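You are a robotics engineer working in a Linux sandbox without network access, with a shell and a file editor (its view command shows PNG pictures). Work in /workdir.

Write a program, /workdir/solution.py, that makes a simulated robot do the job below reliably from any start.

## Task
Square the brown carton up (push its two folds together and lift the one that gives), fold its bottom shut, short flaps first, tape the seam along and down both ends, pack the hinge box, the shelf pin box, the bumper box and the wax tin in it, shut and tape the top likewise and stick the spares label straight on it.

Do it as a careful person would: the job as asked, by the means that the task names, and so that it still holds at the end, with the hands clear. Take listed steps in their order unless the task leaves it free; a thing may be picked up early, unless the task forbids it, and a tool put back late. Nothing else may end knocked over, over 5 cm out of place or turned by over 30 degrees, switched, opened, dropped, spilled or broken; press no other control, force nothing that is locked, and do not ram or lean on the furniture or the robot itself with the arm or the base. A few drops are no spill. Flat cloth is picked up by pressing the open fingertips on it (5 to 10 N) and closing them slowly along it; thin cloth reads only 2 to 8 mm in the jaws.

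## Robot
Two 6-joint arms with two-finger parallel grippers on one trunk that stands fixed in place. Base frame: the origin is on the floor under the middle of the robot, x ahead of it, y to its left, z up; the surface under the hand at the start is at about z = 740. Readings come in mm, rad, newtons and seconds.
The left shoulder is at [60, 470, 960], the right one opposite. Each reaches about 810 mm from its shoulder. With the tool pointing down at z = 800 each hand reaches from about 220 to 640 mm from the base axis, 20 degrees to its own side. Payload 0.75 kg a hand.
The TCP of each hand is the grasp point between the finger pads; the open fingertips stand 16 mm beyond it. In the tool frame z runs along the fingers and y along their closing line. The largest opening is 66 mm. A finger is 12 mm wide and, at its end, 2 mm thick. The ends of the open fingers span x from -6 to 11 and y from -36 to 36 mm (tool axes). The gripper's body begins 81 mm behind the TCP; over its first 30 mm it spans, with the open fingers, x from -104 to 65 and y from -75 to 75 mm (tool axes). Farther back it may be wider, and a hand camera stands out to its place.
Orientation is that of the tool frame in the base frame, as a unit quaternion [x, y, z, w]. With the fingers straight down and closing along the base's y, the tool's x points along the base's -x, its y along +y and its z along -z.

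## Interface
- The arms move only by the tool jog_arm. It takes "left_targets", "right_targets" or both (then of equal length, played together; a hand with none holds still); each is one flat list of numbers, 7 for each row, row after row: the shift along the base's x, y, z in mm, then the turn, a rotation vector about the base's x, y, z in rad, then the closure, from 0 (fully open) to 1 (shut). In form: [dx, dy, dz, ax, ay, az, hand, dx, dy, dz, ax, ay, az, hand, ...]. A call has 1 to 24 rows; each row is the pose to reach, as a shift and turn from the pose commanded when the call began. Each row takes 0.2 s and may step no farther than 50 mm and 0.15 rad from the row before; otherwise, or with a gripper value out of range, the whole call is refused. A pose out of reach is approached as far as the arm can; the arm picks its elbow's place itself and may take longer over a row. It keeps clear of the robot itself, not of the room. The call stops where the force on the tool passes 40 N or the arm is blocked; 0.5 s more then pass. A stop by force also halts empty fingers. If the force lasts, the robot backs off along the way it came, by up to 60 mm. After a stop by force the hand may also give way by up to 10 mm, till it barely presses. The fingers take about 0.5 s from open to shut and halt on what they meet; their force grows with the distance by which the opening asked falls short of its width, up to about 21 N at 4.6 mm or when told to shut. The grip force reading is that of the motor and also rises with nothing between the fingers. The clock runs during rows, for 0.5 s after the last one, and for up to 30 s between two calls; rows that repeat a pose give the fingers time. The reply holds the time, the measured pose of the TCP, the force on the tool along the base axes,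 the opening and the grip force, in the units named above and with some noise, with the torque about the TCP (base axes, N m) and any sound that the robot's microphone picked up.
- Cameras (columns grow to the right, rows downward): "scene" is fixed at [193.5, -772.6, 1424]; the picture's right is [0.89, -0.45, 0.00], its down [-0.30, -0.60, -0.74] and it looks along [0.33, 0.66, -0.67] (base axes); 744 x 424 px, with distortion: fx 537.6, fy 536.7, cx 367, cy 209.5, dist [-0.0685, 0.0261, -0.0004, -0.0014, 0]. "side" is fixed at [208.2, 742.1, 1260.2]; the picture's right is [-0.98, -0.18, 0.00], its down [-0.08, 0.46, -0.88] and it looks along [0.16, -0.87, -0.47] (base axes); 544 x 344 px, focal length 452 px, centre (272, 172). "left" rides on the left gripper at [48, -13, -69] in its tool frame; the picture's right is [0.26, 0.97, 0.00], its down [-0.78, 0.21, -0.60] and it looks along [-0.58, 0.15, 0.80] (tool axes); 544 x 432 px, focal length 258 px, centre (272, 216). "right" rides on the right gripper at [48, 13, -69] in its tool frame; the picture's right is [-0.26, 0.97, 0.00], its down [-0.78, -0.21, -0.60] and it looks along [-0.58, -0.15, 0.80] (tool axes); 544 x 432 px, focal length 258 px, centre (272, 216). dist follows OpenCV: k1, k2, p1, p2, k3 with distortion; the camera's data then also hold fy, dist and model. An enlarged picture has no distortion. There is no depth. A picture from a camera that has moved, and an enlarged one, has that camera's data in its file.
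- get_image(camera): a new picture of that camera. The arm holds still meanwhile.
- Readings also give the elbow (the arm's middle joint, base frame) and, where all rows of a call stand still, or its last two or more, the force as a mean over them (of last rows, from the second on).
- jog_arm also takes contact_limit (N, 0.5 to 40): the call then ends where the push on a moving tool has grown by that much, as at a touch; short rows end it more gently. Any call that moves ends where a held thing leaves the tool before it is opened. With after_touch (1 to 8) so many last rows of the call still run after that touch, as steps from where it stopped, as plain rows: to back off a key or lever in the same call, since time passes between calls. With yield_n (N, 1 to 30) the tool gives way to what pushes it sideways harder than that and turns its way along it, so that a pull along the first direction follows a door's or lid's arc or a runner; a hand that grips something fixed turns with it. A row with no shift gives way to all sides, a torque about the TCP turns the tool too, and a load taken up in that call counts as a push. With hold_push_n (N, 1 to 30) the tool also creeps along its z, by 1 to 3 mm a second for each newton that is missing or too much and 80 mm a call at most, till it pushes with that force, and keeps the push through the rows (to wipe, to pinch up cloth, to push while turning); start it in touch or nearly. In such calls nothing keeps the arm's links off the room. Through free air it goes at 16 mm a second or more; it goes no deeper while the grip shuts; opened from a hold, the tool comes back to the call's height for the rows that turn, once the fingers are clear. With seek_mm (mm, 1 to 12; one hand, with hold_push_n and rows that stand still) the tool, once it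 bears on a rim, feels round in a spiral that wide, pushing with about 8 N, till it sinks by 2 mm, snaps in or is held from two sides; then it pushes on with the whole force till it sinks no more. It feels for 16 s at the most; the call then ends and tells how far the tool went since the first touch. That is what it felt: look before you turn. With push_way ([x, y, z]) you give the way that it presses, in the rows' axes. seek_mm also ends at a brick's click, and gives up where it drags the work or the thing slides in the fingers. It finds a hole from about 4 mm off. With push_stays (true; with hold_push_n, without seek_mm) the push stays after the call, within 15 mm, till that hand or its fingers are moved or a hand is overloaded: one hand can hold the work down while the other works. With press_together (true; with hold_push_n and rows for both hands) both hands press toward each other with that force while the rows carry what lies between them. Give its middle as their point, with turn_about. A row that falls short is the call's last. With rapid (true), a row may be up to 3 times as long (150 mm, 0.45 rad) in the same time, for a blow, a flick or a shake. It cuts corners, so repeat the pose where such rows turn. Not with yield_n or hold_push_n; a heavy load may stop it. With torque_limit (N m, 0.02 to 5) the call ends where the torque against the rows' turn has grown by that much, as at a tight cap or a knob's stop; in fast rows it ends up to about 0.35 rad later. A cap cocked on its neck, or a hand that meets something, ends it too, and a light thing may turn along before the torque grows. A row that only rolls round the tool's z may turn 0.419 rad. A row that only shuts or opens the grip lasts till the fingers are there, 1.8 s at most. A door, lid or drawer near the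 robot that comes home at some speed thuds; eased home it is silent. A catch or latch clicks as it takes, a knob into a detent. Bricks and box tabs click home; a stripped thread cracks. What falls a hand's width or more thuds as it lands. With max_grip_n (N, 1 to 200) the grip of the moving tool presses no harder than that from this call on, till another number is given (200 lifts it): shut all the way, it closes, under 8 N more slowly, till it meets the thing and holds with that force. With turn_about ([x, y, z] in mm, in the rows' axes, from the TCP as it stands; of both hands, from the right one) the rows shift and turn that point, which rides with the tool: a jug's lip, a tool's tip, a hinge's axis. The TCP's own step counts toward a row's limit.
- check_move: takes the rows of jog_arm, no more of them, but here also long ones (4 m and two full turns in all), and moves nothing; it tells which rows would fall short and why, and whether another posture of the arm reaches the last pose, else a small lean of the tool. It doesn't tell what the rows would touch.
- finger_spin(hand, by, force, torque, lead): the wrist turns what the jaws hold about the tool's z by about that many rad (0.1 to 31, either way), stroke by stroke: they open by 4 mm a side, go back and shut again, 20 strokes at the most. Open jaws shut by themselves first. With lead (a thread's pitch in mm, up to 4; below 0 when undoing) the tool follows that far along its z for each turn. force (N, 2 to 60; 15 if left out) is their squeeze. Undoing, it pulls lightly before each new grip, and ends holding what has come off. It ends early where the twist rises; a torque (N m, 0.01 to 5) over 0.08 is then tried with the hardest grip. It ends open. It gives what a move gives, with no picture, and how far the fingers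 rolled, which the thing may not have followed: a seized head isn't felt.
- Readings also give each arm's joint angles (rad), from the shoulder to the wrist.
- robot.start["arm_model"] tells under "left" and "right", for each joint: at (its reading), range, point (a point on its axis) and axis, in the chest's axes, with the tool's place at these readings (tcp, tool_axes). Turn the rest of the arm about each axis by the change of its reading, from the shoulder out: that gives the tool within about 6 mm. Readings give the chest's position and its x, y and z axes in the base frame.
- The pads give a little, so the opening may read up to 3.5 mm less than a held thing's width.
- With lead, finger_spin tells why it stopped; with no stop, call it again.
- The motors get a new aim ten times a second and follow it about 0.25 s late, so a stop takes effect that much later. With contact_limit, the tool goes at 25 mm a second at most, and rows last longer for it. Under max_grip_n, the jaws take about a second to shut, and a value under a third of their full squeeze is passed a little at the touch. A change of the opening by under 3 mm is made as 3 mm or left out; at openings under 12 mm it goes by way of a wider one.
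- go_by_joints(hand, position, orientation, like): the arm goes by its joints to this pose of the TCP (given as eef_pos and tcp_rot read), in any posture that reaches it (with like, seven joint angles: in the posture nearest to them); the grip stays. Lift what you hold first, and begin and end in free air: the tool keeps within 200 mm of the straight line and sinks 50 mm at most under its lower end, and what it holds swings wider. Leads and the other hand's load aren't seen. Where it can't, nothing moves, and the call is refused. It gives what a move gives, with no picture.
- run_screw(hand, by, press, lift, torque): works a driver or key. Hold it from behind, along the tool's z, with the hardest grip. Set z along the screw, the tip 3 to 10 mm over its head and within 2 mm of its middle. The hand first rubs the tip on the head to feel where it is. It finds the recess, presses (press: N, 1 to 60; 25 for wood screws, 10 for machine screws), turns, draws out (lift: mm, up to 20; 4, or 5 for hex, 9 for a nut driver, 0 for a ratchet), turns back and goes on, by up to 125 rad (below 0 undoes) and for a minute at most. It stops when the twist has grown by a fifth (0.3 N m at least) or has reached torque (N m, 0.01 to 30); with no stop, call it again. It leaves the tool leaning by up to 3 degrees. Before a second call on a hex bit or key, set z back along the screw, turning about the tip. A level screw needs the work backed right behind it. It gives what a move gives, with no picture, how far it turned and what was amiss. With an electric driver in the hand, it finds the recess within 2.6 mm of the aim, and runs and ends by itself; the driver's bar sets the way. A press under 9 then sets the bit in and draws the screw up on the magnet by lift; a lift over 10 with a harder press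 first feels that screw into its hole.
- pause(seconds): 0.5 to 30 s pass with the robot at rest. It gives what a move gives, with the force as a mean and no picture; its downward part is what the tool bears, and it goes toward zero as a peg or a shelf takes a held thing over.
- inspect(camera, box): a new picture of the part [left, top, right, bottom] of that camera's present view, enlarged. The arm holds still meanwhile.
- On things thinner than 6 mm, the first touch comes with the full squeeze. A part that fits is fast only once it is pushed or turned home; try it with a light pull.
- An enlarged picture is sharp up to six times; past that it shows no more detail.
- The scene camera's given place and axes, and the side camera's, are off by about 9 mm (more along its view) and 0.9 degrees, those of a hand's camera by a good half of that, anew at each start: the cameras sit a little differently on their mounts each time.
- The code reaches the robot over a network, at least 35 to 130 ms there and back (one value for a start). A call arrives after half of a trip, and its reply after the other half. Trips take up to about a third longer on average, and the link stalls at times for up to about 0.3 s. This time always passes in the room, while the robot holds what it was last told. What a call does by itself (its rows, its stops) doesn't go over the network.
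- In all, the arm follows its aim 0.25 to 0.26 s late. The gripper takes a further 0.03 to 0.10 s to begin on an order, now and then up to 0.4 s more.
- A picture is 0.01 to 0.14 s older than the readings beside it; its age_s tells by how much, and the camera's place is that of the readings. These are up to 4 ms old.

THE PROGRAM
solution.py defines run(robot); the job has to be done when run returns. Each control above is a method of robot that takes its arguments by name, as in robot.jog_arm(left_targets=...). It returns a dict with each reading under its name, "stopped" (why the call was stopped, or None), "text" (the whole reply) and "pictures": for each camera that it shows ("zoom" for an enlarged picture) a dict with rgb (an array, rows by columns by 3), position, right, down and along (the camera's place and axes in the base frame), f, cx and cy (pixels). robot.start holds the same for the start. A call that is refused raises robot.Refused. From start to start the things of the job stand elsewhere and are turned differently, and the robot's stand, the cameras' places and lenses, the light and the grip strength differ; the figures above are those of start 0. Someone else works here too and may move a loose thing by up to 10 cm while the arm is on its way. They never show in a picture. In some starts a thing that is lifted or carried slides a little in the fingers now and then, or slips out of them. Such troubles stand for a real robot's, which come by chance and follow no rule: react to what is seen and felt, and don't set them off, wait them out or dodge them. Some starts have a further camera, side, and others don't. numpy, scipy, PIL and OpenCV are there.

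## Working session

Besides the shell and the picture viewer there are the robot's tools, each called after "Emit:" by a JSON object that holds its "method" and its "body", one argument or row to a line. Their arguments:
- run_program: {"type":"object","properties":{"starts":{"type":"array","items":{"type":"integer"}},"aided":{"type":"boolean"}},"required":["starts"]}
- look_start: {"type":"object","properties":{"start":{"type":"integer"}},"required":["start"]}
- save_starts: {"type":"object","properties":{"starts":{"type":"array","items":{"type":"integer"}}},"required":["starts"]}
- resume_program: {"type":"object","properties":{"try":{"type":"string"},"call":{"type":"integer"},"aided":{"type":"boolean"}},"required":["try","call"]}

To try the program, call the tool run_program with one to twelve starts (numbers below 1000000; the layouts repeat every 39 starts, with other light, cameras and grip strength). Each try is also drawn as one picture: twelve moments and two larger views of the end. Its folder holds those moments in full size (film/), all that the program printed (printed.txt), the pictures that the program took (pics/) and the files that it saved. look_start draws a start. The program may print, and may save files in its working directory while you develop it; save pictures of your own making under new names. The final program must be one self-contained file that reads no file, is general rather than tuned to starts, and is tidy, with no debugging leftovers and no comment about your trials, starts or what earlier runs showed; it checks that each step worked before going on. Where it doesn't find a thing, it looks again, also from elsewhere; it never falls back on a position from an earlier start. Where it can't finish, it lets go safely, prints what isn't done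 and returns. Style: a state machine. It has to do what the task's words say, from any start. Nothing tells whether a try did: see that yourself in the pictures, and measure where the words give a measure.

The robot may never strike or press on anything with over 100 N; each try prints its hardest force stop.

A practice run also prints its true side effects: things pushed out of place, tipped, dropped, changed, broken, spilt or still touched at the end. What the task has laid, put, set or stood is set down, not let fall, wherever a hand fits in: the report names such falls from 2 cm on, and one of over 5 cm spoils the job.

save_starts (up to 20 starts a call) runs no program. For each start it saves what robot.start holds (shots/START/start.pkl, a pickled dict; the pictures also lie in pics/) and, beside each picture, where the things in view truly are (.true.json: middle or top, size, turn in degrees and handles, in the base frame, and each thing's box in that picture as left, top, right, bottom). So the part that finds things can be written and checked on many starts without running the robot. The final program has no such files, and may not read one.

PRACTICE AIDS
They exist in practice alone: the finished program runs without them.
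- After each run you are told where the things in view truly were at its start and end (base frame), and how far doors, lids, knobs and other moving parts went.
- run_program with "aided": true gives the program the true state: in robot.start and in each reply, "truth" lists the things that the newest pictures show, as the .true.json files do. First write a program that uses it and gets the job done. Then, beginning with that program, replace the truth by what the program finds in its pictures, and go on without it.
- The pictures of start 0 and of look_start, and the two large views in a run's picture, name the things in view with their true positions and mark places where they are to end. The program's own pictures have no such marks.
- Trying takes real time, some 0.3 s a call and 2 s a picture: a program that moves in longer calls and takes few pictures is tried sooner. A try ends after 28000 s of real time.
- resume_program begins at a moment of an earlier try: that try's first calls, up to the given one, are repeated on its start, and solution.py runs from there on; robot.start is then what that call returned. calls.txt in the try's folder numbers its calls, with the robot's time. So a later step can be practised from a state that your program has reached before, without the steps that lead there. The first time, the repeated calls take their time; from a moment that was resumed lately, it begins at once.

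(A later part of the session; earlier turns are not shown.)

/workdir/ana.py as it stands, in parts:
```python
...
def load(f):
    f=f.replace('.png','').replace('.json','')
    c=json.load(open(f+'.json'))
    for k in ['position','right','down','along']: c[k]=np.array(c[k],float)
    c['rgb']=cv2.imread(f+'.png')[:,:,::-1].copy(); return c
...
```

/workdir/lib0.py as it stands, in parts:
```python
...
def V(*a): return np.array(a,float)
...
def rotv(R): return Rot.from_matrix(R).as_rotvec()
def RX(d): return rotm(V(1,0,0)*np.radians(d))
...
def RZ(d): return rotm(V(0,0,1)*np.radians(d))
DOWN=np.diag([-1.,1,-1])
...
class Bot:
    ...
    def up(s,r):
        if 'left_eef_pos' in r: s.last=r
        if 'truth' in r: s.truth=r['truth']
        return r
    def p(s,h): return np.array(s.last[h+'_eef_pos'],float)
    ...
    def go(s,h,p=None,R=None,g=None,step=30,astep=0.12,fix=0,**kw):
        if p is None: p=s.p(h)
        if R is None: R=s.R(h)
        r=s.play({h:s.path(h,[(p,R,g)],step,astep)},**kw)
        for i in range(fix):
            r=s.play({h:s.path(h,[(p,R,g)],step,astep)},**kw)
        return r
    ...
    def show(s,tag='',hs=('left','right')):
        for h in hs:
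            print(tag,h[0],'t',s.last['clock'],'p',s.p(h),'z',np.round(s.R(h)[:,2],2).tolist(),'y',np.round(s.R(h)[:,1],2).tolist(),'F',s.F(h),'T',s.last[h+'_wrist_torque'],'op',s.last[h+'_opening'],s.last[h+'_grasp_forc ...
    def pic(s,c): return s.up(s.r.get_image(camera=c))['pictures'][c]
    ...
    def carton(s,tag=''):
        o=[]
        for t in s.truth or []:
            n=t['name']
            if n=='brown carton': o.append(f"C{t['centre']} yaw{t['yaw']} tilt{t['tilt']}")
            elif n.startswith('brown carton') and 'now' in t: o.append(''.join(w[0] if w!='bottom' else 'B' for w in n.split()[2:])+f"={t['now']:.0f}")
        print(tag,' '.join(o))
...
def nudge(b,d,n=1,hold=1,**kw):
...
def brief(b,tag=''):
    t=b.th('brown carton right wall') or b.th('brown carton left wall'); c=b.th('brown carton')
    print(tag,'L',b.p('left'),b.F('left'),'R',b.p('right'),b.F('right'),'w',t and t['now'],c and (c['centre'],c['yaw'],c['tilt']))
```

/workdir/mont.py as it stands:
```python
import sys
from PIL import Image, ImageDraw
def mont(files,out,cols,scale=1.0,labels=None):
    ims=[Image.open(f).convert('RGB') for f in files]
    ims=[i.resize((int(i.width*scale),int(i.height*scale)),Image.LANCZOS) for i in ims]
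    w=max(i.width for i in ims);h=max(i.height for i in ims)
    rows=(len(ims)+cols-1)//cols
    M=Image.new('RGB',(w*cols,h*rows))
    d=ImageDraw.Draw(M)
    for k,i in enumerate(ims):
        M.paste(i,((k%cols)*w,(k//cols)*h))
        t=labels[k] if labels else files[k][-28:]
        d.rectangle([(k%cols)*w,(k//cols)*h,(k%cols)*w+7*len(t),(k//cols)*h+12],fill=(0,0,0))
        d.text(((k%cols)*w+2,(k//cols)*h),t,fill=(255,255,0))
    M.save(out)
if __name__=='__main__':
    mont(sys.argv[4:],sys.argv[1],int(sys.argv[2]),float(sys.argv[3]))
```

```bash
cd /workdir && ls && cat lib0.py && cat e.py && cat mk.sh lr.sh && ls runs | tail -5
```

```text
ana.py
e.py
idn.py
lib0.py
lr.sh
mk.sh
mont.py
pics
runs
shots
solution.py
start0
v
import numpy as np, cv2, time, pickle
from scipy.spatial.transform import Rotation as Rot
np.set_printoptions(precision=1,suppress=True,linewidth=200)
def V(*a): return np.array(a,float)
def unit(v): v=np.asarray(v,float); return v/np.linalg.norm(v)
def rotm(v): return Rot.from_rotvec(v).as_matrix()
def rotv(R): return Rot.from_matrix(R).as_rotvec()
def RX(d): return rotm(V(1,0,0)*np.radians(d))
def RY(d): return rotm(V(0,1,0)*np.radians(d))
def RZ(d): return rotm(V(0,0,1)*np.radians(d))
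DOWN=np.diag([-1.,1,-1])
def frame(z,y):
    z=unit(z); y=unit(np.asarray(y,float)-z*np.dot(y,z)); return np.column_stack([np.cross(y,z),y,z])
class Bot:
    def __init__(s,robot,grip=None):
        s.r=robot; s.last=robot.start
        s.g=grip or {'left':0.,'right':0.}
        s.truth=robot.start.get('truth')
    def up(s,r):
        if 'left_eef_pos' in r: s.last=r
        if 'truth' in r: s.truth=r['truth']
        return r
    def p(s,h): return np.array(s.last[h+'_eef_pos'],float)
    def R(s,h): return Rot.from_quat(s.last[h+'_tcp_rot']).as_matrix()
    def F(s,h): return np.array(s.last[h+'_wrist_force'],float)
    def q(s,h): return np.array(s.last[h+'_joint angles'],float)
    def path(s,h,way,step=30,astep=0.12):
        """way: list of (p,R,g) ; returns dense absolute list"""
        out=[];p0,R0,g0=s.p(h),s.R(h),s.g[h]
        for p,R,g in way:
            p=p0 if p is None else np.asarray(p,float); R=R0 if R is None else R; g=g0 if g is None else g
            w=rotv(R@R0.T); n=max(1,int(np.ceil(max(np.linalg.norm(p-p0)/step,np.linalg.norm(w)/astep))))
            for i in range(1,n+1): out.append((p0+(p-p0)*i/n,rotm(w*i/n)@R0,g))
            p0,R0,g0=p,R,g
        return out
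    def play(s,paths,**kw):
        n=max(len(p) for p in paths.values())
        paths={h:p+[p[-1]]*(n-len(p)) for h,p in paths.items()}
        ref={h:(s.p(h),s.R(h)) for h in paths}
        for i in range(0,n,24):
            a={}
            for h,P in paths.items():
                rows=[]
                for p,R,g in P[i:i+24]:
                    rows+=[*(p-ref[h][0]),*rotv(R@ref[h][1].T),g]
                a[h+'_targets']=[float(x) for x in rows]
                ref[h]=P[i:i+24][-1][:2]; s.g[h]=P[i:i+24][-1][2]
            r=s.up(s.r.jog_arm(**a,**kw))
            if r['stopped']: print('STOP',r['stopped']); break
        return r
    def go(s,h,p=None,R=None,g=None,step=30,astep=0.12,fix=0,**kw):
        if p is None: p=s.p(h)
        if R is None: R=s.R(h)
        r=s.play({h:s.path(h,[(p,R,g)],step,astep)},**kw)
        for i in range(fix):
            r=s.play({h:s.path(h,[(p,R,g)],step,astep)},**kw)
        return r
    def grip(s,h,g,n=1,**kw):
        s.g[h]=g
        return s.up(s.r.jog_arm(**{h+'_targets':[0,0,0,0,0,0,g]*n},**kw))
    def show(s,tag='',hs=('left','right')):
        for h in hs:
            print(tag,h[0],'t',s.last['clock'],'p',s.p(h),'z',np.round(s.R(h)[:,2],2).tolist(),'y',np.round(s.R(h)[:,1],2).tolist(),'F',s.F(h),'T',s.last[h+'_wrist_torque'],'op',s.last[h+'_opening'],s.last[h+'_grasp_force'],'q',np.round(s.q(h),2).tolist())
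    def pic(s,c): return s.up(s.r.get_image(camera=c))['pictures'][c]
    def zoom(s,c,box): return s.up(s.r.inspect(camera=c,box=[int(b) for b in box]))['pictures']['zoom']
    def th(s,name):
        for t in s.truth or []:
            if t['name']==name: return t
    def carton(s,tag=''):
        o=[]
        for t in s.truth or []:
            n=t['name']
            if n=='brown carton': o.append(f"C{t['centre']} yaw{t['yaw']} tilt{t['tilt']}")
            elif n.startswith('brown carton') and 'now' in t: o.append(''.join(w[0] if w!='bottom' else 'B' for w in n.split()[2:])+f"={t['now']:.0f}")
        print(tag,' '.join(o))
def proj(cam,P):
    d=np.atleast_2d(P)-cam['position']; x=d@cam['right'];y=d@cam['down'];z=d@cam['along']
    return np.stack([cam['cx']+cam['f']*x/z,cam['cy']+cam['f']*y/z],-1)
LIM=np.array([[-3.054,3.054],[-1.815,1.222],[0.035,3.107],[-3.054,3.054],[-1.833,2.199],[-3.054,3.054]])
L1,L2,L3,OFF=305.94,300.,199.7,np.arctan2(60,300)
def _ry(a): c,s=np.cos(a),np.sin(a); return np.array([[c,0,s],[0,1,0],[-s,0,c]])
def _rx(a): c,s=np.cos(a),np.sin(a); return np.array([[1,0,0],[0,c,-s],[0,s,c]])
def _rz(a): c,s=np.cos(a),np.sin(a); return np.array([[c,-s,0],[s,c,0],[0,0,1]])
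T0=np.array([[0,0,1.],[0,1,0],[-1,0,0]])
def sh(h): return V(60,470 if h=='left' else -470,960)
def fk(h,q):
    q=np.asarray(q,float)
    if len(q)==7: q=q[[0,1,3,4,5,6]]
    s=-1 if h=='left' else 1
    A=_rz(s*q[0])@_ry(q[1]); e=sh(h)+A@V(60,0,300)
    A=A@_ry(q[2]-np.pi/2); w=e+A@V(L2,0,0)
    A=A@_rx(s*q[3])@_ry(q[4])@_rx(s*q[5])
    return w+A@V(L3,0,0),A@T0,e,w
def ik(h,p,R,near=None):
    s=-1 if h=='left' else 1
    w=np.asarray(p,float)-R[:,2]*L3-sh(h); d=np.linalg.norm(w)
    c=(d*d-L1*L1-L2*L2)/(2*L1*L2)
    if abs(c)>1: return None
    q3=np.arccos(c); q1=np.arctan2(w[1],w[0])
    q2=np.arctan2(np.hypot(w[0],w[1]),w[2])-np.arctan2(L2*np.sin(q3),L1+L2*np.cos(q3))-OFF
    q3+=OFF; M=(_rz(q1)@_ry(q2+q3-np.pi/2)).T@R@T0.T
    out=[]
    for k in (1,-1):
        q5=k*np.arccos(np.clip(M[0,0],-1,1)); q4=np.arctan2(k*M[1,0],-k*M[2,0]); q6=np.arctan2(k*M[0,1],k*M[0,2])
        out.append(V(s*q1,q2,q3,s*q4,q5,s*q6))
    if near is not None:
        near=np.asarray(near,float)
        if len(near)==7: near=near[[0,1,3,4,5,6]]
        return min(out,key=lambda q:np.abs(q-near).sum())
    return min(out,key=lambda q:abs(q[3]))
def margin(q): return -9 if q is None else float(np.min(np.minimum(q-LIM[:,0],LIM[:,1]-q)))
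KQ=V(65,300,240,65,140,50)
def jac(h,q):
    q=np.asarray(q,float)
    if len(q)==7: q=q[[0,1,3,4,5,6]]
    J=np.zeros((6,6)); p0,R0,_,_=fk(h,q)
    for j in range(6):
        d=np.zeros(6);d[j]=1e-5; p1,R1,_,_=fk(h,q+d); J[:3,j]=(p1-p0)/1e-2; J[3:,j]=rotv(R1@R0.T)/1e-5
    return J
def comp(h,q,F):
    J=jac(h,q); d=J@((J[:3].T@F)/KQ); return d[:3]*1000,d[3:]
def nudge(b,d,n=1,hold=1,**kw):
    a={}
    n=max([n]+[int(np.ceil(max(np.linalg.norm(dp)/40,np.linalg.norm(dw)/.12))) for dp,dw in d.values()])
    for h,(dp,dw) in d.items():
        rows=[]
        for i in list(range(1,n+1))+[n]*hold: rows+=[*(dp*i/n),*(dw*i/n),b.g[h]]
        a[h+'_targets']=[float(x) for x in rows]
    r=b.up(b.r.jog_arm(**a,**kw))
    if r['stopped']: print('STOP',r['stopped'][:90])
    return r
def brief(b,tag=''):
    t=b.th('brown carton right wall') or b.th('brown carton left wall'); c=b.th('brown carton')
    print(tag,'L',b.p('left'),b.F('left'),'R',b.p('right'),b.F('right'),'w',t and t['now'],c and (c['centre'],c['yaw'],c['tilt']))
def run(robot):
    b=Bot(robot,{'left':.2,'right':.2})
    def trial(tl,tr,lift):
        R={'left':RX(-tl)@RZ(90)@DOWN,'right':RX(tr)@RZ(-90)@DOWN}
        c=b.th('brown carton')['centre']
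        T={'left':V(c[0],c[1]+130,742)-R['left']@V(7,0,16),'right':V(c[0],c[1]-300,742)-R['right']@V(7,0,16)}
        for dz in (30,16,16): b.play({h:b.path(h,[(T[h]+V(0,0,dz),R[h],0.2)]) for h in R})
        P={}
        for h in R:
            r=b.up(robot.jog_arm(**{h+'_targets':sum([[0,0,-4*i,0,0,0,.2] for i in range(1,12)],[])},contact_limit=5)); P[h]=V(T[h][0],T[h][1],b.p(h)[2]+1)
        P['left'][1]-=8
        def step(dF,dR=V(0,0,0),dFl=None):
            d={}
            for h,s in (('left',-1),('right',1)):
                e=P[h]-b.p(h)
                if h=='right': e[1]=0; e=e+dR; P[h]=P[h]+dR
                dp,dw=comp(h,b.q(h),V(0,s*dF,0) if (h=='right' or dFl is None) else dFl)
                if h=='left' and dFl is not None: e[2]=0
                d[h]=(dp+0.8*e,dw+0.8*rotv(R[h]@b.R(h).T))
            r=nudge(b,d,2,2)
            print(round(-b.F('right')[1]),b.th('brown carton right wall')['now'],b.th('brown carton')['tilt'],end=' | ')
            return r['stopped'] or b.th('brown carton right wall')['now']>4
        step(0,V(0,14,0)); step(5); step(0,V(0,0,lift),V(0,0,-10))
        for i in range(7):
            if step(3,dFl=V(0,-2,0)): break
        print(); brief(b,f'{tl} {tr}')
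        if b.th('brown carton right wall')['now']>4: return True
        b.pic('right')
        nudge(b,{'right':(V(0,0,-lift),V(0,0,0))})
        b.play({h:b.path(h,[(b.p(h)+V(0,s*20,5),R[h],0.2)]) for h,s in(('left',1),('right',-1))})
        b.play({h:b.path(h,[(T[h]+V(0,0,40),R[h],0.2)]) for h in R})
    for tl,tr in ((25,-8),(14,4),(30,30)):
        if trial(tl,tr,18): break
#!/bin/bash
cat lib0.py e.py > solution.py; date +%T
#!/bin/bash
# montage of the pictures of the last run: lr.sh cols scale [glob]
d=$(ls -d runs/* | sort -V | tail -1)
python3 mont.py v/a.png ${1:-3} ${2:-1} $(ls $d/pics/${3:-*}.png | grep -v '/000_')
echo $d
013_start0
014_start0
015_start0
016_start0
017_start0
```

View /workdir/start0/pics/000_scene.png

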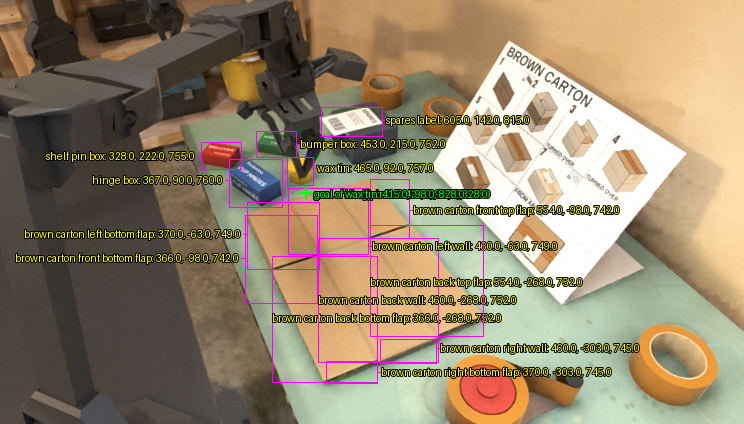

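```bash
cd /workdir && python3 -c "
import json
for t in json.load(open('shots/0/pics/000_scene.true.json')): print(t)
" 2>&1 | head -50; ls runs/017_start0 runs/017_start0/film; tail -5 runs/017_start0/calls.txt; cat ana.py mont.py
```

```text
time_s
things
runs/017_start0:
calls.txt
film
film.png
pics
printed.txt
solution.py

runs/017_start0/film:
00_0s.png
01_6s.png
02_12s.png
03_18s.png
04_23s.png
05_28s.png
06_40s.png
07_46s.png
08_51s.png
09_57s.png
10_62s.png
11_62s.png
46 56.7 s jog_arm
47 58.0 s jog_arm
48 59.4 s jog_arm
49 60.8 s jog_arm
50 62.1 s jog_arm
import json,numpy as np,cv2
from lib0 import *
def load(f):
    f=f.replace('.png','').replace('.json','')
    c=json.load(open(f+'.json'))
    for k in ['position','right','down','along']: c[k]=np.array(c[k],float)
    c['rgb']=cv2.imread(f+'.png')[:,:,::-1].copy(); return c
def projd(c,P):
    d=np.atleast_2d(P)-c['position']; x=d@c['right'];y=d@c['down'];z=d@c['along']
    x=x/z;y=y/z
    if 'dist' in c:
        k1,k2,p1,p2,k3=c['dist']; r2=x*x+y*y; s=1+k1*r2+k2*r2*r2+k3*r2**3
        x,y=x*s+2*p1*x*y+p2*(r2+2*x*x),y*s+p1*(r2+2*y*y)+2*p2*x*y
    u=np.stack([c['cx']+c['f']*x,c['cy']+c.get('fy',c['f'])*y],-1); u[z<=1]=-1e4
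    return u
def ortho(c,z,x0,x1,y0,y1,s=2.0,grid=20):
    """image: columns = +x, rows = -y"""
    X,Y=np.meshgrid(np.arange(x0,x1,1/s),np.arange(y1,y0,-1/s))
    u=projd(c,np.stack([X.ravel(),Y.ravel(),np.full(X.size,z)],1)).astype(np.float32)
    im=cv2.remap(c['rgb'],u[:,0].reshape(X.shape)-0.5,u[:,1].reshape(X.shape)-0.5,cv2.INTER_LINEAR)
    if grid:
        for x in range(int(np.ceil(x0/grid)*grid),x1,grid):
            for y in range(int(np.ceil(y0/grid)*grid),y1,grid):
                cv2.circle(im,(int((x-x0)*s),int((y1-y)*s)),1,(0,0,255),-1)
            if x%(2*grid)==0: cv2.putText(im,str(x),(int((x-x0)*s)-12,10),0,0.35,(255,255,0),1)
        for y in range(int(np.ceil(y0/grid)*grid),y1,grid):
            if y%(2*grid)==0: cv2.putText(im,str(y),(0,int((y1-y)*s)+4),0,0.35,(255,255,0),1)
    return im
def save(im,f='v/a.png'): cv2.imwrite(f,np.ascontiguousarray(im[:,:,::-1]))
import sys
from PIL import Image, ImageDraw
def mont(files,out,cols,scale=1.0,labels=None):
    ims=[Image.open(f).convert('RGB') for f in files]
    ims=[i.resize((int(i.width*scale),int(i.height*scale)),Image.LANCZOS) for i in ims]
    w=max(i.width for i in ims);h=max(i.height for i in ims)
    rows=(len(ims)+cols-1)//cols
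    M=Image.new('RGB',(w*cols,h*rows))
    d=ImageDraw.Draw(M)
    for k,i in enumerate(ims):
        M.paste(i,((k%cols)*w,(k//cols)*h))
        t=labels[k] if labels else files[k][-28:]
        d.rectangle([(k%cols)*w,(k//cols)*h,(k%cols)*w+7*len(t),(k//cols)*h+12],fill=(0,0,0))
        d.text(((k%cols)*w+2,(k//cols)*h),t,fill=(255,255,0))
    M.save(out)
if __name__=='__main__':
    mont(sys.argv[4:],sys.argv[1],int(sys.argv[2]),float(sys.argv[3]))
```

```bash
cd /workdir && python3 -c "
import json
for t in json.load(open('shots/0/pics/000_scene.true.json'))['things']: print(t)
" 2>&1 | head -50; python3 mont.py v/a.png 2 1 runs/017_start0/film/11_62s.png start0/pics/000_side.png
```

```text
{'name': 'brown carton', 'centre': [460.0, -98.0, 742.0], 'size': [240.0, 101.0, 4.0], 'yaw': -90.0, 'tilt': 0, 'foot_top_z': [740.0, 743.0]}
{'name': 'hinge box', 'centre': [367.0, 90.0, 760.0], 'size': [100.0, 52.0, 40.0], 'yaw': -70.0, 'tilt': 0, 'foot_top_z': [740.0, 780.0], 'box': [229, 159, 282, 207]}
{'name': 'brown carton inside', 'top': [415.0, -98.0, 828.0], 'size': [228.0, 158.0], 'yaw': -90.0}
{'name': 'shelf pin box', 'centre': [328.0, 222.0, 755.0], 'size': [70.0, 45.0, 30.0], 'yaw': 138.0, 'tilt': 0, 'foot_top_z': [740.0, 770.0], 'box': [201, 142, 241, 169]}
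{'name': 'bumper box', 'centre': [453.0, 215.0, 752.0], 'size': [75.0, 48.0, 25.0], 'yaw': 140.0, 'tilt': 0, 'foot_top_z': [740.0, 765.0], 'box': [256, 131, 296, 157]}
{'name': 'wax tin', 'centre': [465.0, 92.0, 757.0], 'size': [54.0, 54.0, 34.0], 'yaw': -99.0, 'tilt': 0, 'foot_top_z': [740.0, 774.0], 'box': [287, 157, 313, 185]}
{'name': 'spares label', 'centre': [605.0, 142.0, 815.0], 'size': [76.0, 114.0, 0.0], 'yaw': -90.0, 'tilt': 0, 'foot_top_z': [814.0, 816.0], 'box': [321, 107, 382, 136]}
{'name': 'brown carton back bottom flap', 'centre': [366.0, -268.0, 752.0], 'handles': [[331.0, -307.0, 752.0]], 'moves': 'turns', 'axis': [0.0, -1.0, 0.0], 'pivot': [409.0, -268.0, 752.0], 'now': 0.0, 'shut_open': [90.0, 0.0], 'box': [272, 256, 377, 382]}
{'name': 'brown carton front bottom flap', 'centre': [366.0, -98.0, 742.0], 'handles': [[331.0, -59.0, 742.0]], 'moves': 'turns', 'axis': [0.0, 1.0, 0.0], 'pivot': [409.0, -98.0, 742.0], 'now': 0.0, 'shut_open': [90.0, 0.0], 'box': [245, 215, 317, 303]}
{'name': 'brown carton back wall', 'centre': [460.0, -268.0, 752.0], 'moves': 'turns', 'axis': [-1.0, 0.0, 0.0], 'pivot': [460.0, -388.0, 750.0], 'now': 178.0, 'shut_open': [90.0, 0.0], 'box': [318, 238, 438, 362]}
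{'name': 'brown carton left bottom flap', 'centre': [370.0, -63.0, 749.0], 'handles': [[335.0, -90.0, 750.0]], 'moves': 'turns', 'axis': [0.0, -1.0, 0.03], 'pivot': [413.0, -63.0, 749.0], 'now': 0.0, 'shut_open': [90.0, 0.0], 'box': [247, 202, 319, 269]}
{'name': 'brown carton right bottom flap', 'centre': [370.0, -303.0, 745.0], 'handles': [[335.0, -276.0, 744.0]], 'moves': 'turns', 'axis': [0.0, 1.0, -0.03], 'pivot': [413.0, -303.0, 745.0], 'now': -0.0, 'shut_open': [90.0, 0.0], 'box': [326, 361, 377, 383]}
{'name': 'brown carton left wall', 'centre': [460.0, -63.0, 749.0], 'moves': 'turns', 'axis': [-1.0, 0.0, 0.0], 'pivot': [460.0, -148.0, 750.0], 'now': 2.0, 'shut_open': [90.0, 0.0], 'box': [288, 188, 368, 254]}
{'name': 'brown carton right wall', 'centre': [460.0, -303.0, 745.0], 'moves': 'turns', 'axis': [-1.0, 0.0, 0.0], 'pivot': [460.0, -218.0, 743.0], 'now': 2.0, 'shut_open': [90.0, 0.0], 'box': [380, 339, 436, 363]}
{'name': 'brown carton back top flap', 'centre': [554.0, -268.0, 752.0], 'handles': [[589.0, -268.0, 752.0]], 'moves': 'turns', 'axis': [0.0, 1.0, 0.0], 'pivot': [511.0, -268.0, 752.0], 'now': 0.0, 'shut_open': [90.0, 0.0], 'box': [370, 225, 483, 336]}
{'name': 'brown carton front top flap', 'centre': [554.0, -98.0, 742.0], 'handles': [[589.0, -98.0, 742.0]], 'moves': 'turns', 'axis': [0.0, -1.0, 0.0], 'pivot': [511.0, -98.0, 742.0], 'now': 0.0, 'shut_open': [90.0, 0.0], 'box': [370, 179, 409, 238]}
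```

View /workdir/v/a.png

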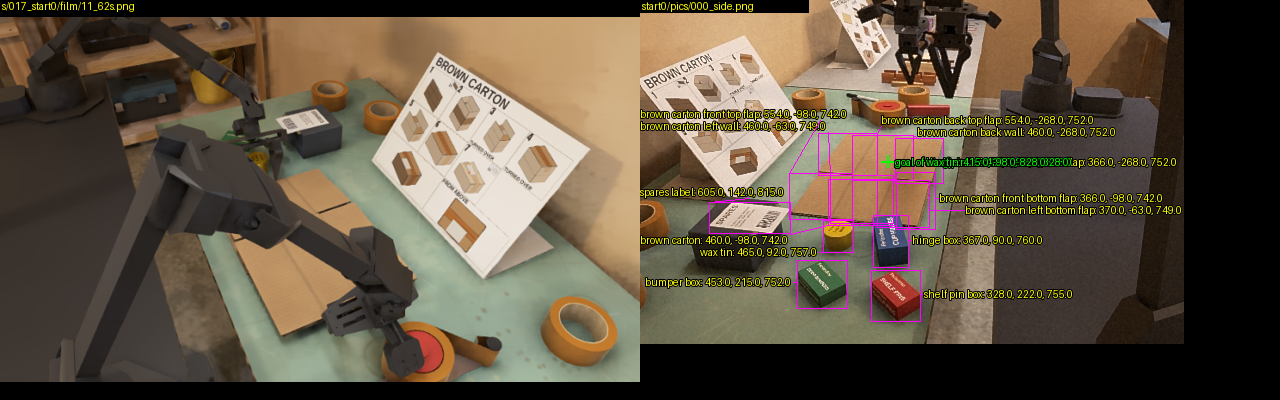

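```bash
cd /workdir && cat > e.py <<'EOF'
def run(robot):
    b=Bot(robot,{'left':.2,'right':.2})
    b.show('s'); b.carton('s')
    R={'left':RX(-30)@RZ(90)@DOWN,'right':RX(30)@RZ(-90)@DOWN}
    c=b.th('brown carton')['centre']; B=V(c[0],c[1]-120,743)
    PL=b.p('left')
    for th in (15,25,35,45,55,65,75,85,95,105):
        t=np.radians(th); r=170 if th<30 else 160 if th<50 else 140
        tip=B+V(0,-r*np.cos(t),r*np.sin(t))+V(0,-np.sin(t),-np.cos(t))*3
        if th<50: tip[2]-=8
        Rr=RX(30+max(0,th-75))@RZ(-90)@DOWN
        T=tip-Rr@V(7,0,16)
        e=PL-b.p('left'); e[2]=0
        nudge(b,{'right':(T-b.p('right'),rotv(Rr@b.R('right').T)),'left':(e,rotv(R['left']@b.R('left').T))},3,1)
        brief(b,th)
    b.carton('end'); b.pic('scene'); b.pic('side')
    b.go('right',b.p('right')+V(0,-60,10)); b.carton('rel')
    b.go('right',b.p('right')+V(0,-60,10)); b.carton('rel')
    b.up(robot.pause(seconds=5)); b.carton('rel'); b.pic('scene')
EOF
./mk.sh
```

```text
06:13:09
```

Emit:
{"method": "resume_program", "body": {
  "try": "017_start0",
  "call": 50,
  "aided": true
}}

```text
start 0: the program ran to its end; ended at 84 s after 16 calls; force stops 1, the hardest at 48 N; side effects: none; picture: runs/018_start0/film.png
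truly, at the start (base frame, mm): brown carton middle [460.0, -98.0, 742.0], turned -90.0 degrees; hinge box middle [367.0, 90.0, 760.0], turned -70.0 degrees; brown carton inside top [415.0, -98.0, 828.0], turned -90.0 degrees; shelf pin box middle [328.0, 222.0, 755.0], turned 138.0 degrees; bumper box middle [453.0, 215.0, 752.0], turned 140.0 degrees; wax tin middle [465.0, 92.0, 757.0], turned -99.0 degrees; spares label middle [605.0, 142.0, 815.0], turned -90.0 degrees; brown carton back bottom flap middle [366.0, -268.0, 752.0], turned to 0.0 degrees (shut 90.0, open 0.0); brown carton front bottom flap middle [366.0, -98.0, 742.0], turned to 0.0 degrees (shut 90.0, open 0.0); brown carton back wall middle [460.0, -268.0, 752.0], turned to 178.0 degrees (shut 90.0, open 0.0); brown carton left bottom flap middle [370.0, -63.0, 749.0], turned to 0.0 degrees (shut 90.0, open 0.0); brown carton right bottom flap middle [370.0, -303.0, 745.0], turned to -0.0 degrees (shut 90.0, open 0.0); brown carton left wall middle [460.0, -63.0, 749.0], turned to 2.0 degrees (shut 90.0, open 0.0); brown carton right wall middle [460.0, -303.0, 745.0], turned to 2.0 degrees (shut 90.0, open 0.0); brown carton back top flap middle [554.0, -268.0, 752.0], turned to 0.0 degrees (shut 90.0, open 0.0); brown carton front top flap middle [554.0, -98.0, 742.0], turned to 0.0 degrees (shut 90.0, open 0.0)
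truly, at the end (base frame, mm): brown carton middle [461.0, -91.0, 742.0], turned -89.0 degrees; hinge box middle [367.0, 90.0, 760.0], turned -70.0 degrees; brown carton inside top [417.0, -92.0, 828.0], turned -89.0 degrees; shelf pin box middle [328.0, 222.0, 755.0], turned 138.0 degrees; bumper box middle [453.0, 215.0, 752.0], turned 140.0 degrees; wax tin middle [463.0, 95.0, 757.0], turned -98.0 degrees; spares label middle [605.0, 142.0, 815.0], turned -90.0 degrees; brown carton left wall middle [460.0, -56.0, 749.0], turned to 2.0 degrees (shut 90.0, open 0.0); brown carton left bottom flap middle [371.0, -57.0, 749.0], turned to -0.1 degrees (shut 90.0, open 0.0); brown carton left top flap middle [550.0, -54.0, 749.0], turned to 0.1 degrees (shut 90.0, open 0.0); brown carton right wall middle [465.0, -296.0, 745.0], turned to 2.0 degrees (shut 90.0, open 0.0); brown carton back wall middle [464.0, -261.0, 752.0], turned to 178.0 degrees (shut 90.0, open 0.0); brown carton front bottom flap middle [367.0, -92.0, 742.0], turned to 0.2 degrees (shut 90.0, open 0.0); brown carton right bottom flap middle [375.0, -297.0, 745.0], turned to -0.0 degrees (shut 90.0, open 0.0); brown carton front top flap middle [555.0, -89.0, 742.0], turned to 0.1 degrees (shut 90.0, open 0.0); brown carton back bottom flap middle [370.0, -262.0, 751.0], turned to 0.4 degrees (shut 90.0, open 0.0)
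truly, parts that move: brown carton back bottom flap turns from 90 (shut) to 0 (open) degrees: 0 at the start, 0 to 0.4 on the way, 0.4 at the end; brown carton front bottom flap turns from 90 (shut) to 0 (open) degrees: 0 at the start, 0 to 0.4 on the way, 0.2 at the end; brown carton back wall turns from 90 (shut) to 0 (open) degrees: 178 at the start, 159.4 to 178 on the way, 178 at the end; brown carton left bottom flap turns from 90 (shut) to 0 (open) degrees: 0 at the start, -0.2 to 0 on the way, -0.1 at the end; brown carton right bottom flap turns from 90 (shut) to 0 (open) degrees: -0 at the start, -0.1 to -0 on the way, -0 at the end; brown carton left wall turns from 90 (shut) to 0 (open) degrees: 2 at the start, 2 to 20.7 on the way, 2 at the end; brown carton right wall turns from 90 (shut) to 0 (open) degrees: 2 at the start, 2 to 20.7 on the way, 2 at the end; brown carton back top flap turns from 90 (shut) to 0 (open) degrees: 0 at the start, 0 to 0.3 on the way, 0.3 at the end
s l t 62.1 p [461.6  39.2 765.2] z [-0.0, -0.5, -0.87] y [-1.0, 0.0, -0.0] F [ 2.7  9.9 11.3] T [0.1, -0.38, 0.37] op 53.4 0.9 q [0.69, 0.88, 0.0, 1.27, 0.62, 0.73, 1.85]
s r t 62.1 p [ 464.5 -396.8  780.4] z [0.0, 0.5, -0.87] y [1.0, -0.0, 0.0] F [ -0.5 -16.6  -2.9] T [-0.15, -0.03, -0.43] op 52.8 0.2 q [-0.07, 0.56, 0.0, 1.87, 0.71, 0.88, 1.0]
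s C[463.0, -92.0, 742.0] yaw-89.0 tilt0 lw=8 rw=8 lBf=-0 rBf=-0 ltf=0 bw=172 rtf=0 fBf=0
15 L [461.8  39.9 765.4] [-2.8 14.8 13.4] R [ 465.6 -395.2  786.8] [  1.2 -19.6  -1.8] w 9.9 ([463.0, -92.0, 742.0], -89.0, 0)
25 L [461.8  40.6 765.5] [-1.7 14.5 13.9] R [ 465.7 -386.3  817.7] [  0.1 -21.8   0.6] w 20.7 ([462.0, -91.0, 742.0], -89.0, 0)
STOP stopped in row 4 (right hand): the arm was blocked (hand on something outside); the comman
35 L [462.4  41.9 766.1] [-1.5  1.2  0.3] R [ 469.6 -384.5  829.2] [0.3 0.6 2.2] w 12.2 ([462.0, -90.0, 742.0], -89.0, 0)
45 L [464.3  40.8 766.5] [ 4.5 -2.1 -0.1] R [ 457.8 -339.6  846. ] [ 0.8 -0.4 -3.3] w 2.0 ([462.0, -90.0, 742.0], -89.0, 0)
55 L [462.5  39.  766.5] [ 1.6 -0.3  0.4] R [ 462.6 -310.5  864.9] [ 0.2  0.8 -3.7] w 2.0 ([462.0, -91.0, 742.0], -89.0, 0)
65 L [462.   39.  766.3] [ 1.5 -0.4  1.1] R [ 463.5 -289.5  877. ] [ 0.3 -0.9 -4.2] w 2.0 ([462.0, -91.0, 742.0], -89.0, 0)
75 L [461.2  39.3 766.2] [ 0.8 -0.5  1. ] R [ 464.4 -265.7  888.2] [-0.9 -0.6 -3.7] w 2.0 ([461.0, -91.0, 742.0], -89.0, 0)
85 L [461.   39.4 766. ] [ 2.2 -0.9  1. ] R [ 466.3 -237.2  903.1] [0.  1.2 1.5] w 2.0 ([461.0, -91.0, 742.0], -89.0, 0)
95 L [460.3  39.6 766.4] [-3.   2.7  0.5] R [ 462.9 -219.7  886.5] [0.8 0.8 2.1] w 2.0 ([461.0, -91.0, 742.0], -89.0, 0)
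105 L [460.7  37.5 767.8] [-3.6  4.3  0.4] R [ 464.6 -199.5  880.4] [0.1 0.6 1. ] w 2.0 ([461.0, -91.0, 742.0], -89.0, 0)
end C[461.0, -91.0, 742.0] yaw-89.0 tilt0 lw=2 lBf=-0 ltf=0 bw=178 fBf=0 bBf=0 ftf=0 rw=2 btf=0
rel C[461.0, -91.0, 742.0] yaw-89.0 tilt0 lw=2 bw=178 lBf=-0 ltf=0 rw=2 bBf=0 fBf=0 rBf=-0 ftf=0
rel C[461.0, -91.0, 742.0] yaw-89.0 tilt0 lw=2 lBf=-0 ltf=0 rw=2 bw=178 fBf=0 rBf=-0 ftf=0 bBf=0
rel C[461.0, -91.0, 742.0] yaw-89.0 tilt0 lw=2 lBf=-0 ltf=0 rw=2 bw=178 fBf=0 rBf=-0 ftf=0 bBf=0
```

```bash
cd /workdir && cat > e.py <<'EOF'
def run(robot):
    b=Bot(robot,{'left':.2,'right':.2})
    c=b.th('brown carton')['centre']; B=V(c[0],c[1]-120,743)
    def C(th): t=np.radians(th); return B+V(0,-170*np.cos(t),170*np.sin(t))
    p=8
    for th in (15,22,30,38,46,54,62,70,78,86,94,102,110):
        d=C(th)-C(p); p=th
        if th>40: d[2]-=5
        nudge(b,{'right':(d,V(0,0,0))},2,1)
        brief(b,th)
    b.carton('end'); b.pic('scene'); b.pic('side')
    for i in range(6):
        nudge(b,{'right':(V(0,-25,0),V(0,0,0))},2,1); brief(b,'rel')
    b.up(robot.pause(seconds=5)); b.carton('rel'); b.pic('scene')
EOF
./mk.sh
```

```text
06:16:03
```

Emit:
{"method": "resume_program", "body": {
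  "try": "017_start0",
  "call": 50,
  "aided": true
}}

```text
start 0: the program ran to its end; ended at 90 s after 23 calls; force stops 1, the hardest at 43 N; side effects: spares right is still touched; picture: runs/019_start0/film.png
truly, at the start (base frame, mm): brown carton middle [460.0, -98.0, 742.0], turned -90.0 degrees; hinge box middle [367.0, 90.0, 760.0], turned -70.0 degrees; brown carton inside top [415.0, -98.0, 828.0], turned -90.0 degrees; shelf pin box middle [328.0, 222.0, 755.0], turned 138.0 degrees; bumper box middle [453.0, 215.0, 752.0], turned 140.0 degrees; wax tin middle [465.0, 92.0, 757.0], turned -99.0 degrees; spares label middle [605.0, 142.0, 815.0], turned -90.0 degrees; brown carton back bottom flap middle [366.0, -268.0, 752.0], turned to 0.0 degrees (shut 90.0, open 0.0); brown carton front bottom flap middle [366.0, -98.0, 742.0], turned to 0.0 degrees (shut 90.0, open 0.0); brown carton back wall middle [460.0, -268.0, 752.0], turned to 178.0 degrees (shut 90.0, open 0.0); brown carton left bottom flap middle [370.0, -63.0, 749.0], turned to 0.0 degrees (shut 90.0, open 0.0); brown carton right bottom flap middle [370.0, -303.0, 745.0], turned to -0.0 degrees (shut 90.0, open 0.0); brown carton left wall middle [460.0, -63.0, 749.0], turned to 2.0 degrees (shut 90.0, open 0.0); brown carton right wall middle [460.0, -303.0, 745.0], turned to 2.0 degrees (shut 90.0, open 0.0); brown carton back top flap middle [554.0, -268.0, 752.0], turned to 0.0 degrees (shut 90.0, open 0.0); brown carton front top flap middle [554.0, -98.0, 742.0], turned to 0.0 degrees (shut 90.0, open 0.0)
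truly, at the end (base frame, mm): brown carton middle [476.0, -190.0, 742.0], turned -87.0 degrees; hinge box middle [367.0, 90.0, 760.0], turned -70.0 degrees; shelf pin box middle [328.0, 222.0, 755.0], turned 138.0 degrees; bumper box middle [453.0, 215.0, 752.0], turned 140.0 degrees; wax tin middle [463.0, 95.0, 757.0], turned -98.0 degrees; spares label middle [605.0, 142.0, 815.0], turned -90.0 degrees; brown carton right wall middle [482.0, -313.0, 829.0], turned to 89.2 degrees (shut 90.0, open 0.0); brown carton right bottom flap middle [392.0, -317.0, 828.0], turned to -0.1 degrees (shut 90.0, open 0.0); brown carton right top flap middle [572.0, -308.0, 828.0], turned to 0.0 degrees (shut 90.0, open 0.0); brown carton left wall middle [470.0, -69.0, 829.0], turned to 89.2 degrees (shut 90.0, open 0.0); brown carton back wall middle [476.0, -192.0, 915.0], turned to 90.8 degrees (shut 90.0, open 0.0); brown carton left bottom flap middle [380.0, -74.0, 829.0], turned to -0.1 degrees (shut 90.0, open 0.0); brown carton back bottom flap middle [382.0, -197.0, 915.0], turned to 0.3 degrees (shut 90.0, open 0.0); brown carton left top flap middle [560.0, -65.0, 829.0], turned to 0.0 degrees (shut 90.0, open 0.0); brown carton back top flap middle [570.0, -187.0, 915.0], turned to 0.2 degrees (shut 90.0, open 0.0); label feeder middle [631.0, 142.0, 777.0], turned -90.0 degrees
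truly, parts that move: brown carton back bottom flap turns from 90 (shut) to 0 (open) degrees: 0 at the start, 0 to 0.3 on the way, 0.3 at the end; brown carton front bottom flap turns from 90 (shut) to 0 (open) degrees: 0 at the start, 0 to 1.2 on the way, 1.2 at the end; brown carton back wall turns from 90 (shut) to 0 (open) degrees: 178 at the start, 45 to 178 on the way, 90.8 at the end; brown carton left bottom flap turns from 90 (shut) to 0 (open) degrees: 0 at the start, -0.1 to 0 on the way, -0.1 at the end; brown carton right bottom flap turns from 90 (shut) to 0 (open) degrees: -0 at the start, -0.1 to -0 on the way, -0.1 at the end; brown carton left wall turns from 90 (shut) to 0 (open) degrees: 2 at the start, 2 to 135 on the way, 89.2 at the end; brown carton right wall turns from 90 (shut) to 0 (open) degrees: 2 at the start, 2 to 135 on the way, 89.2 at the end; brown carton back top flap turns from 90 (shut) to 0 (open) degrees: 0 at the start, 0 to 0.2 on the way, 0.2 at the end
 -92.0, 742.0], -89.0, 0)
30 L [462.4  41.  765.8] [-2.3 15.2 16.1] R [ 466.6 -373.8  845.5] [  0.3 -16.6   1.9] w 31.0 ([463.0, -92.0, 742.0], -89.0, 0)
38 L [462.7  42.3 766.5] [-3.2 17.  17.3] R [ 466.6 -358.3  867.2] [ -3.2 -15.4   5.4] w 40.1 ([463.0, -92.0, 742.0], -89.0, 0)
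46 L [463.4  43.  766.9] [-3.2 17.  18.5] R [ 467.6 -344.2  882.4] [ -6.9 -18.8  11.8] w 47.1 ([463.0, -92.0, 742.0], -89.0, 0)
54 L [463.9  44.1 767.4] [-3.7 18.1 18.9] R [ 469.7 -322.6  900.7] [ -9.3 -19.7  18.6] w 56.7 ([464.0, -92.0, 742.0], -88.0, 0)
62 L [464.9  48.5 759.7] [-0.6 13.2 11.7] R [ 469.6 -284.7  920.6] [ -6.1 -12.9  27.1] w 71.8 ([465.0, -92.0, 743.0], -88.0, 0)
70 L [464.9  48.4 759.8] [ 0.9 14.8 12.6] R [ 467.7 -247.6  929.8] [-4.6 -5.6 22.1] w 84.9 ([465.0, -92.0, 743.0], -88.0, 1)
78 L [464.9  48.4 759.7] [-0.4 16.  10.4] R [ 468.2 -234.8  930.9] [-11.3 -13.9  24.3] w 89.5 ([465.0, -93.0, 743.0], -88.0, 1)
86 L [465.2  48.4 760. ] [-1.6 14.8 13.2] R [ 462.1 -200.6  907.8] [-1.2 -1.8  2.8] w 126.7 ([464.0, -155.0, 752.0], -90.0, 5)
94 L [465.1  48.4 760. ] [-0.3 15.2 12. ] R [ 463.2 -188.1  899.9] [ -7.9 -10.5   4.5] w 135.0 ([464.0, -164.0, 756.0], -89.0, 7)
102 L [465.8  48.7 759.8] [-0.6 16.5 10.3] R [ 472.1 -185.6  899.2] [-12.6 -25.9  20.6] w 135.0 ([472.0, -162.0, 755.0], -88.0, 6)
STOP stopped in row 2 (right hand): the force on the tool passed its limit at 43 N (the reading
110 L [465.8  48.5 761.1] [-3.7  5.4  3.1] R [ 479.2 -189.1  900.6] [ 5.8 -0.9  4.6] w 135.0 ([478.0, -163.0, 756.0], -86.0, 7)
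end C[478.0, -163.0, 756.0] yaw-86.0 tilt7 lw=135 rw=135 lBf=-0 bw=45 rBf=-0 ltf=0 rtf=0 bBf=0 btf=0 fBf=1
rel L [465.5  48.5 761.2] [-4.8  3.7  4. ] R [ 475.5 -208.3  897.6] [6.1 2.3 0.8] w 131.5 ([477.0, -184.0, 747.0], -87.0, 2)
rel L [465.5  48.5 761.2] [-4.2  3.2  2.3] R [ 474.7 -233.6  895.9] [ 6.7  3.  -1.2] w 125.6 ([476.0, -190.0, 742.0], -87.0, 0)
rel L [465.6  48.4 761.2] [-2.8  2.4  1.3] R [ 476.1 -258.3  896.2] [ 6.8  1.4 -1.7] w 118.0 ([476.0, -190.0, 742.0], -87.0, 0)
rel L [465.9  48.4 761.3] [-2.8  2.5  0.5] R [ 476.  -283.4  895.9] [ 8.   1.6 -2.5] w 109.2 ([476.0, -190.0, 742.0], -87.0, 0)
rel L [466.   48.3 761.3] [-2.6  2.4  1.9] R [ 476.2 -308.6  896.7] [ 6.8  1.  -2.1] w 99.3 ([476.0, -190.0, 742.0], -87.0, 0)
rel L [466.1  48.3 761.3] [-2.5  1.4  1.2] R [ 475.8 -332.7  896.9] [ 6.8  1.2 -2. ] w 89.3 ([476.0, -190.0, 742.0], -87.0, 0)
rel C[476.0, -190.0, 742.0] yaw-87.0 tilt0 rw=89 rBf=-0 rtf=0 lw=89 bw=91 lBf=-0 bBf=0 ltf=0 btf=0
```

```bash
cd /workdir && tail -3 runs/019_start0/calls.txt && cat > e.py <<'EOF'
def run(robot):
    b=Bot(robot,{'left':.2,'right':.2})
    for i in range(5):
        nudge(b,{'right':(V(0,-25,0),V(0,0,0))},2,1); brief(b,'rel')
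    for i in range(3):
        b.up(robot.pause(seconds=10)); b.carton('rel')
    b.pic('scene')
EOF
./mk.sh
```

```text
71 84.7 s jog_arm
72 90.3 s pause
73 90.3 s get_image
06:17:39
```

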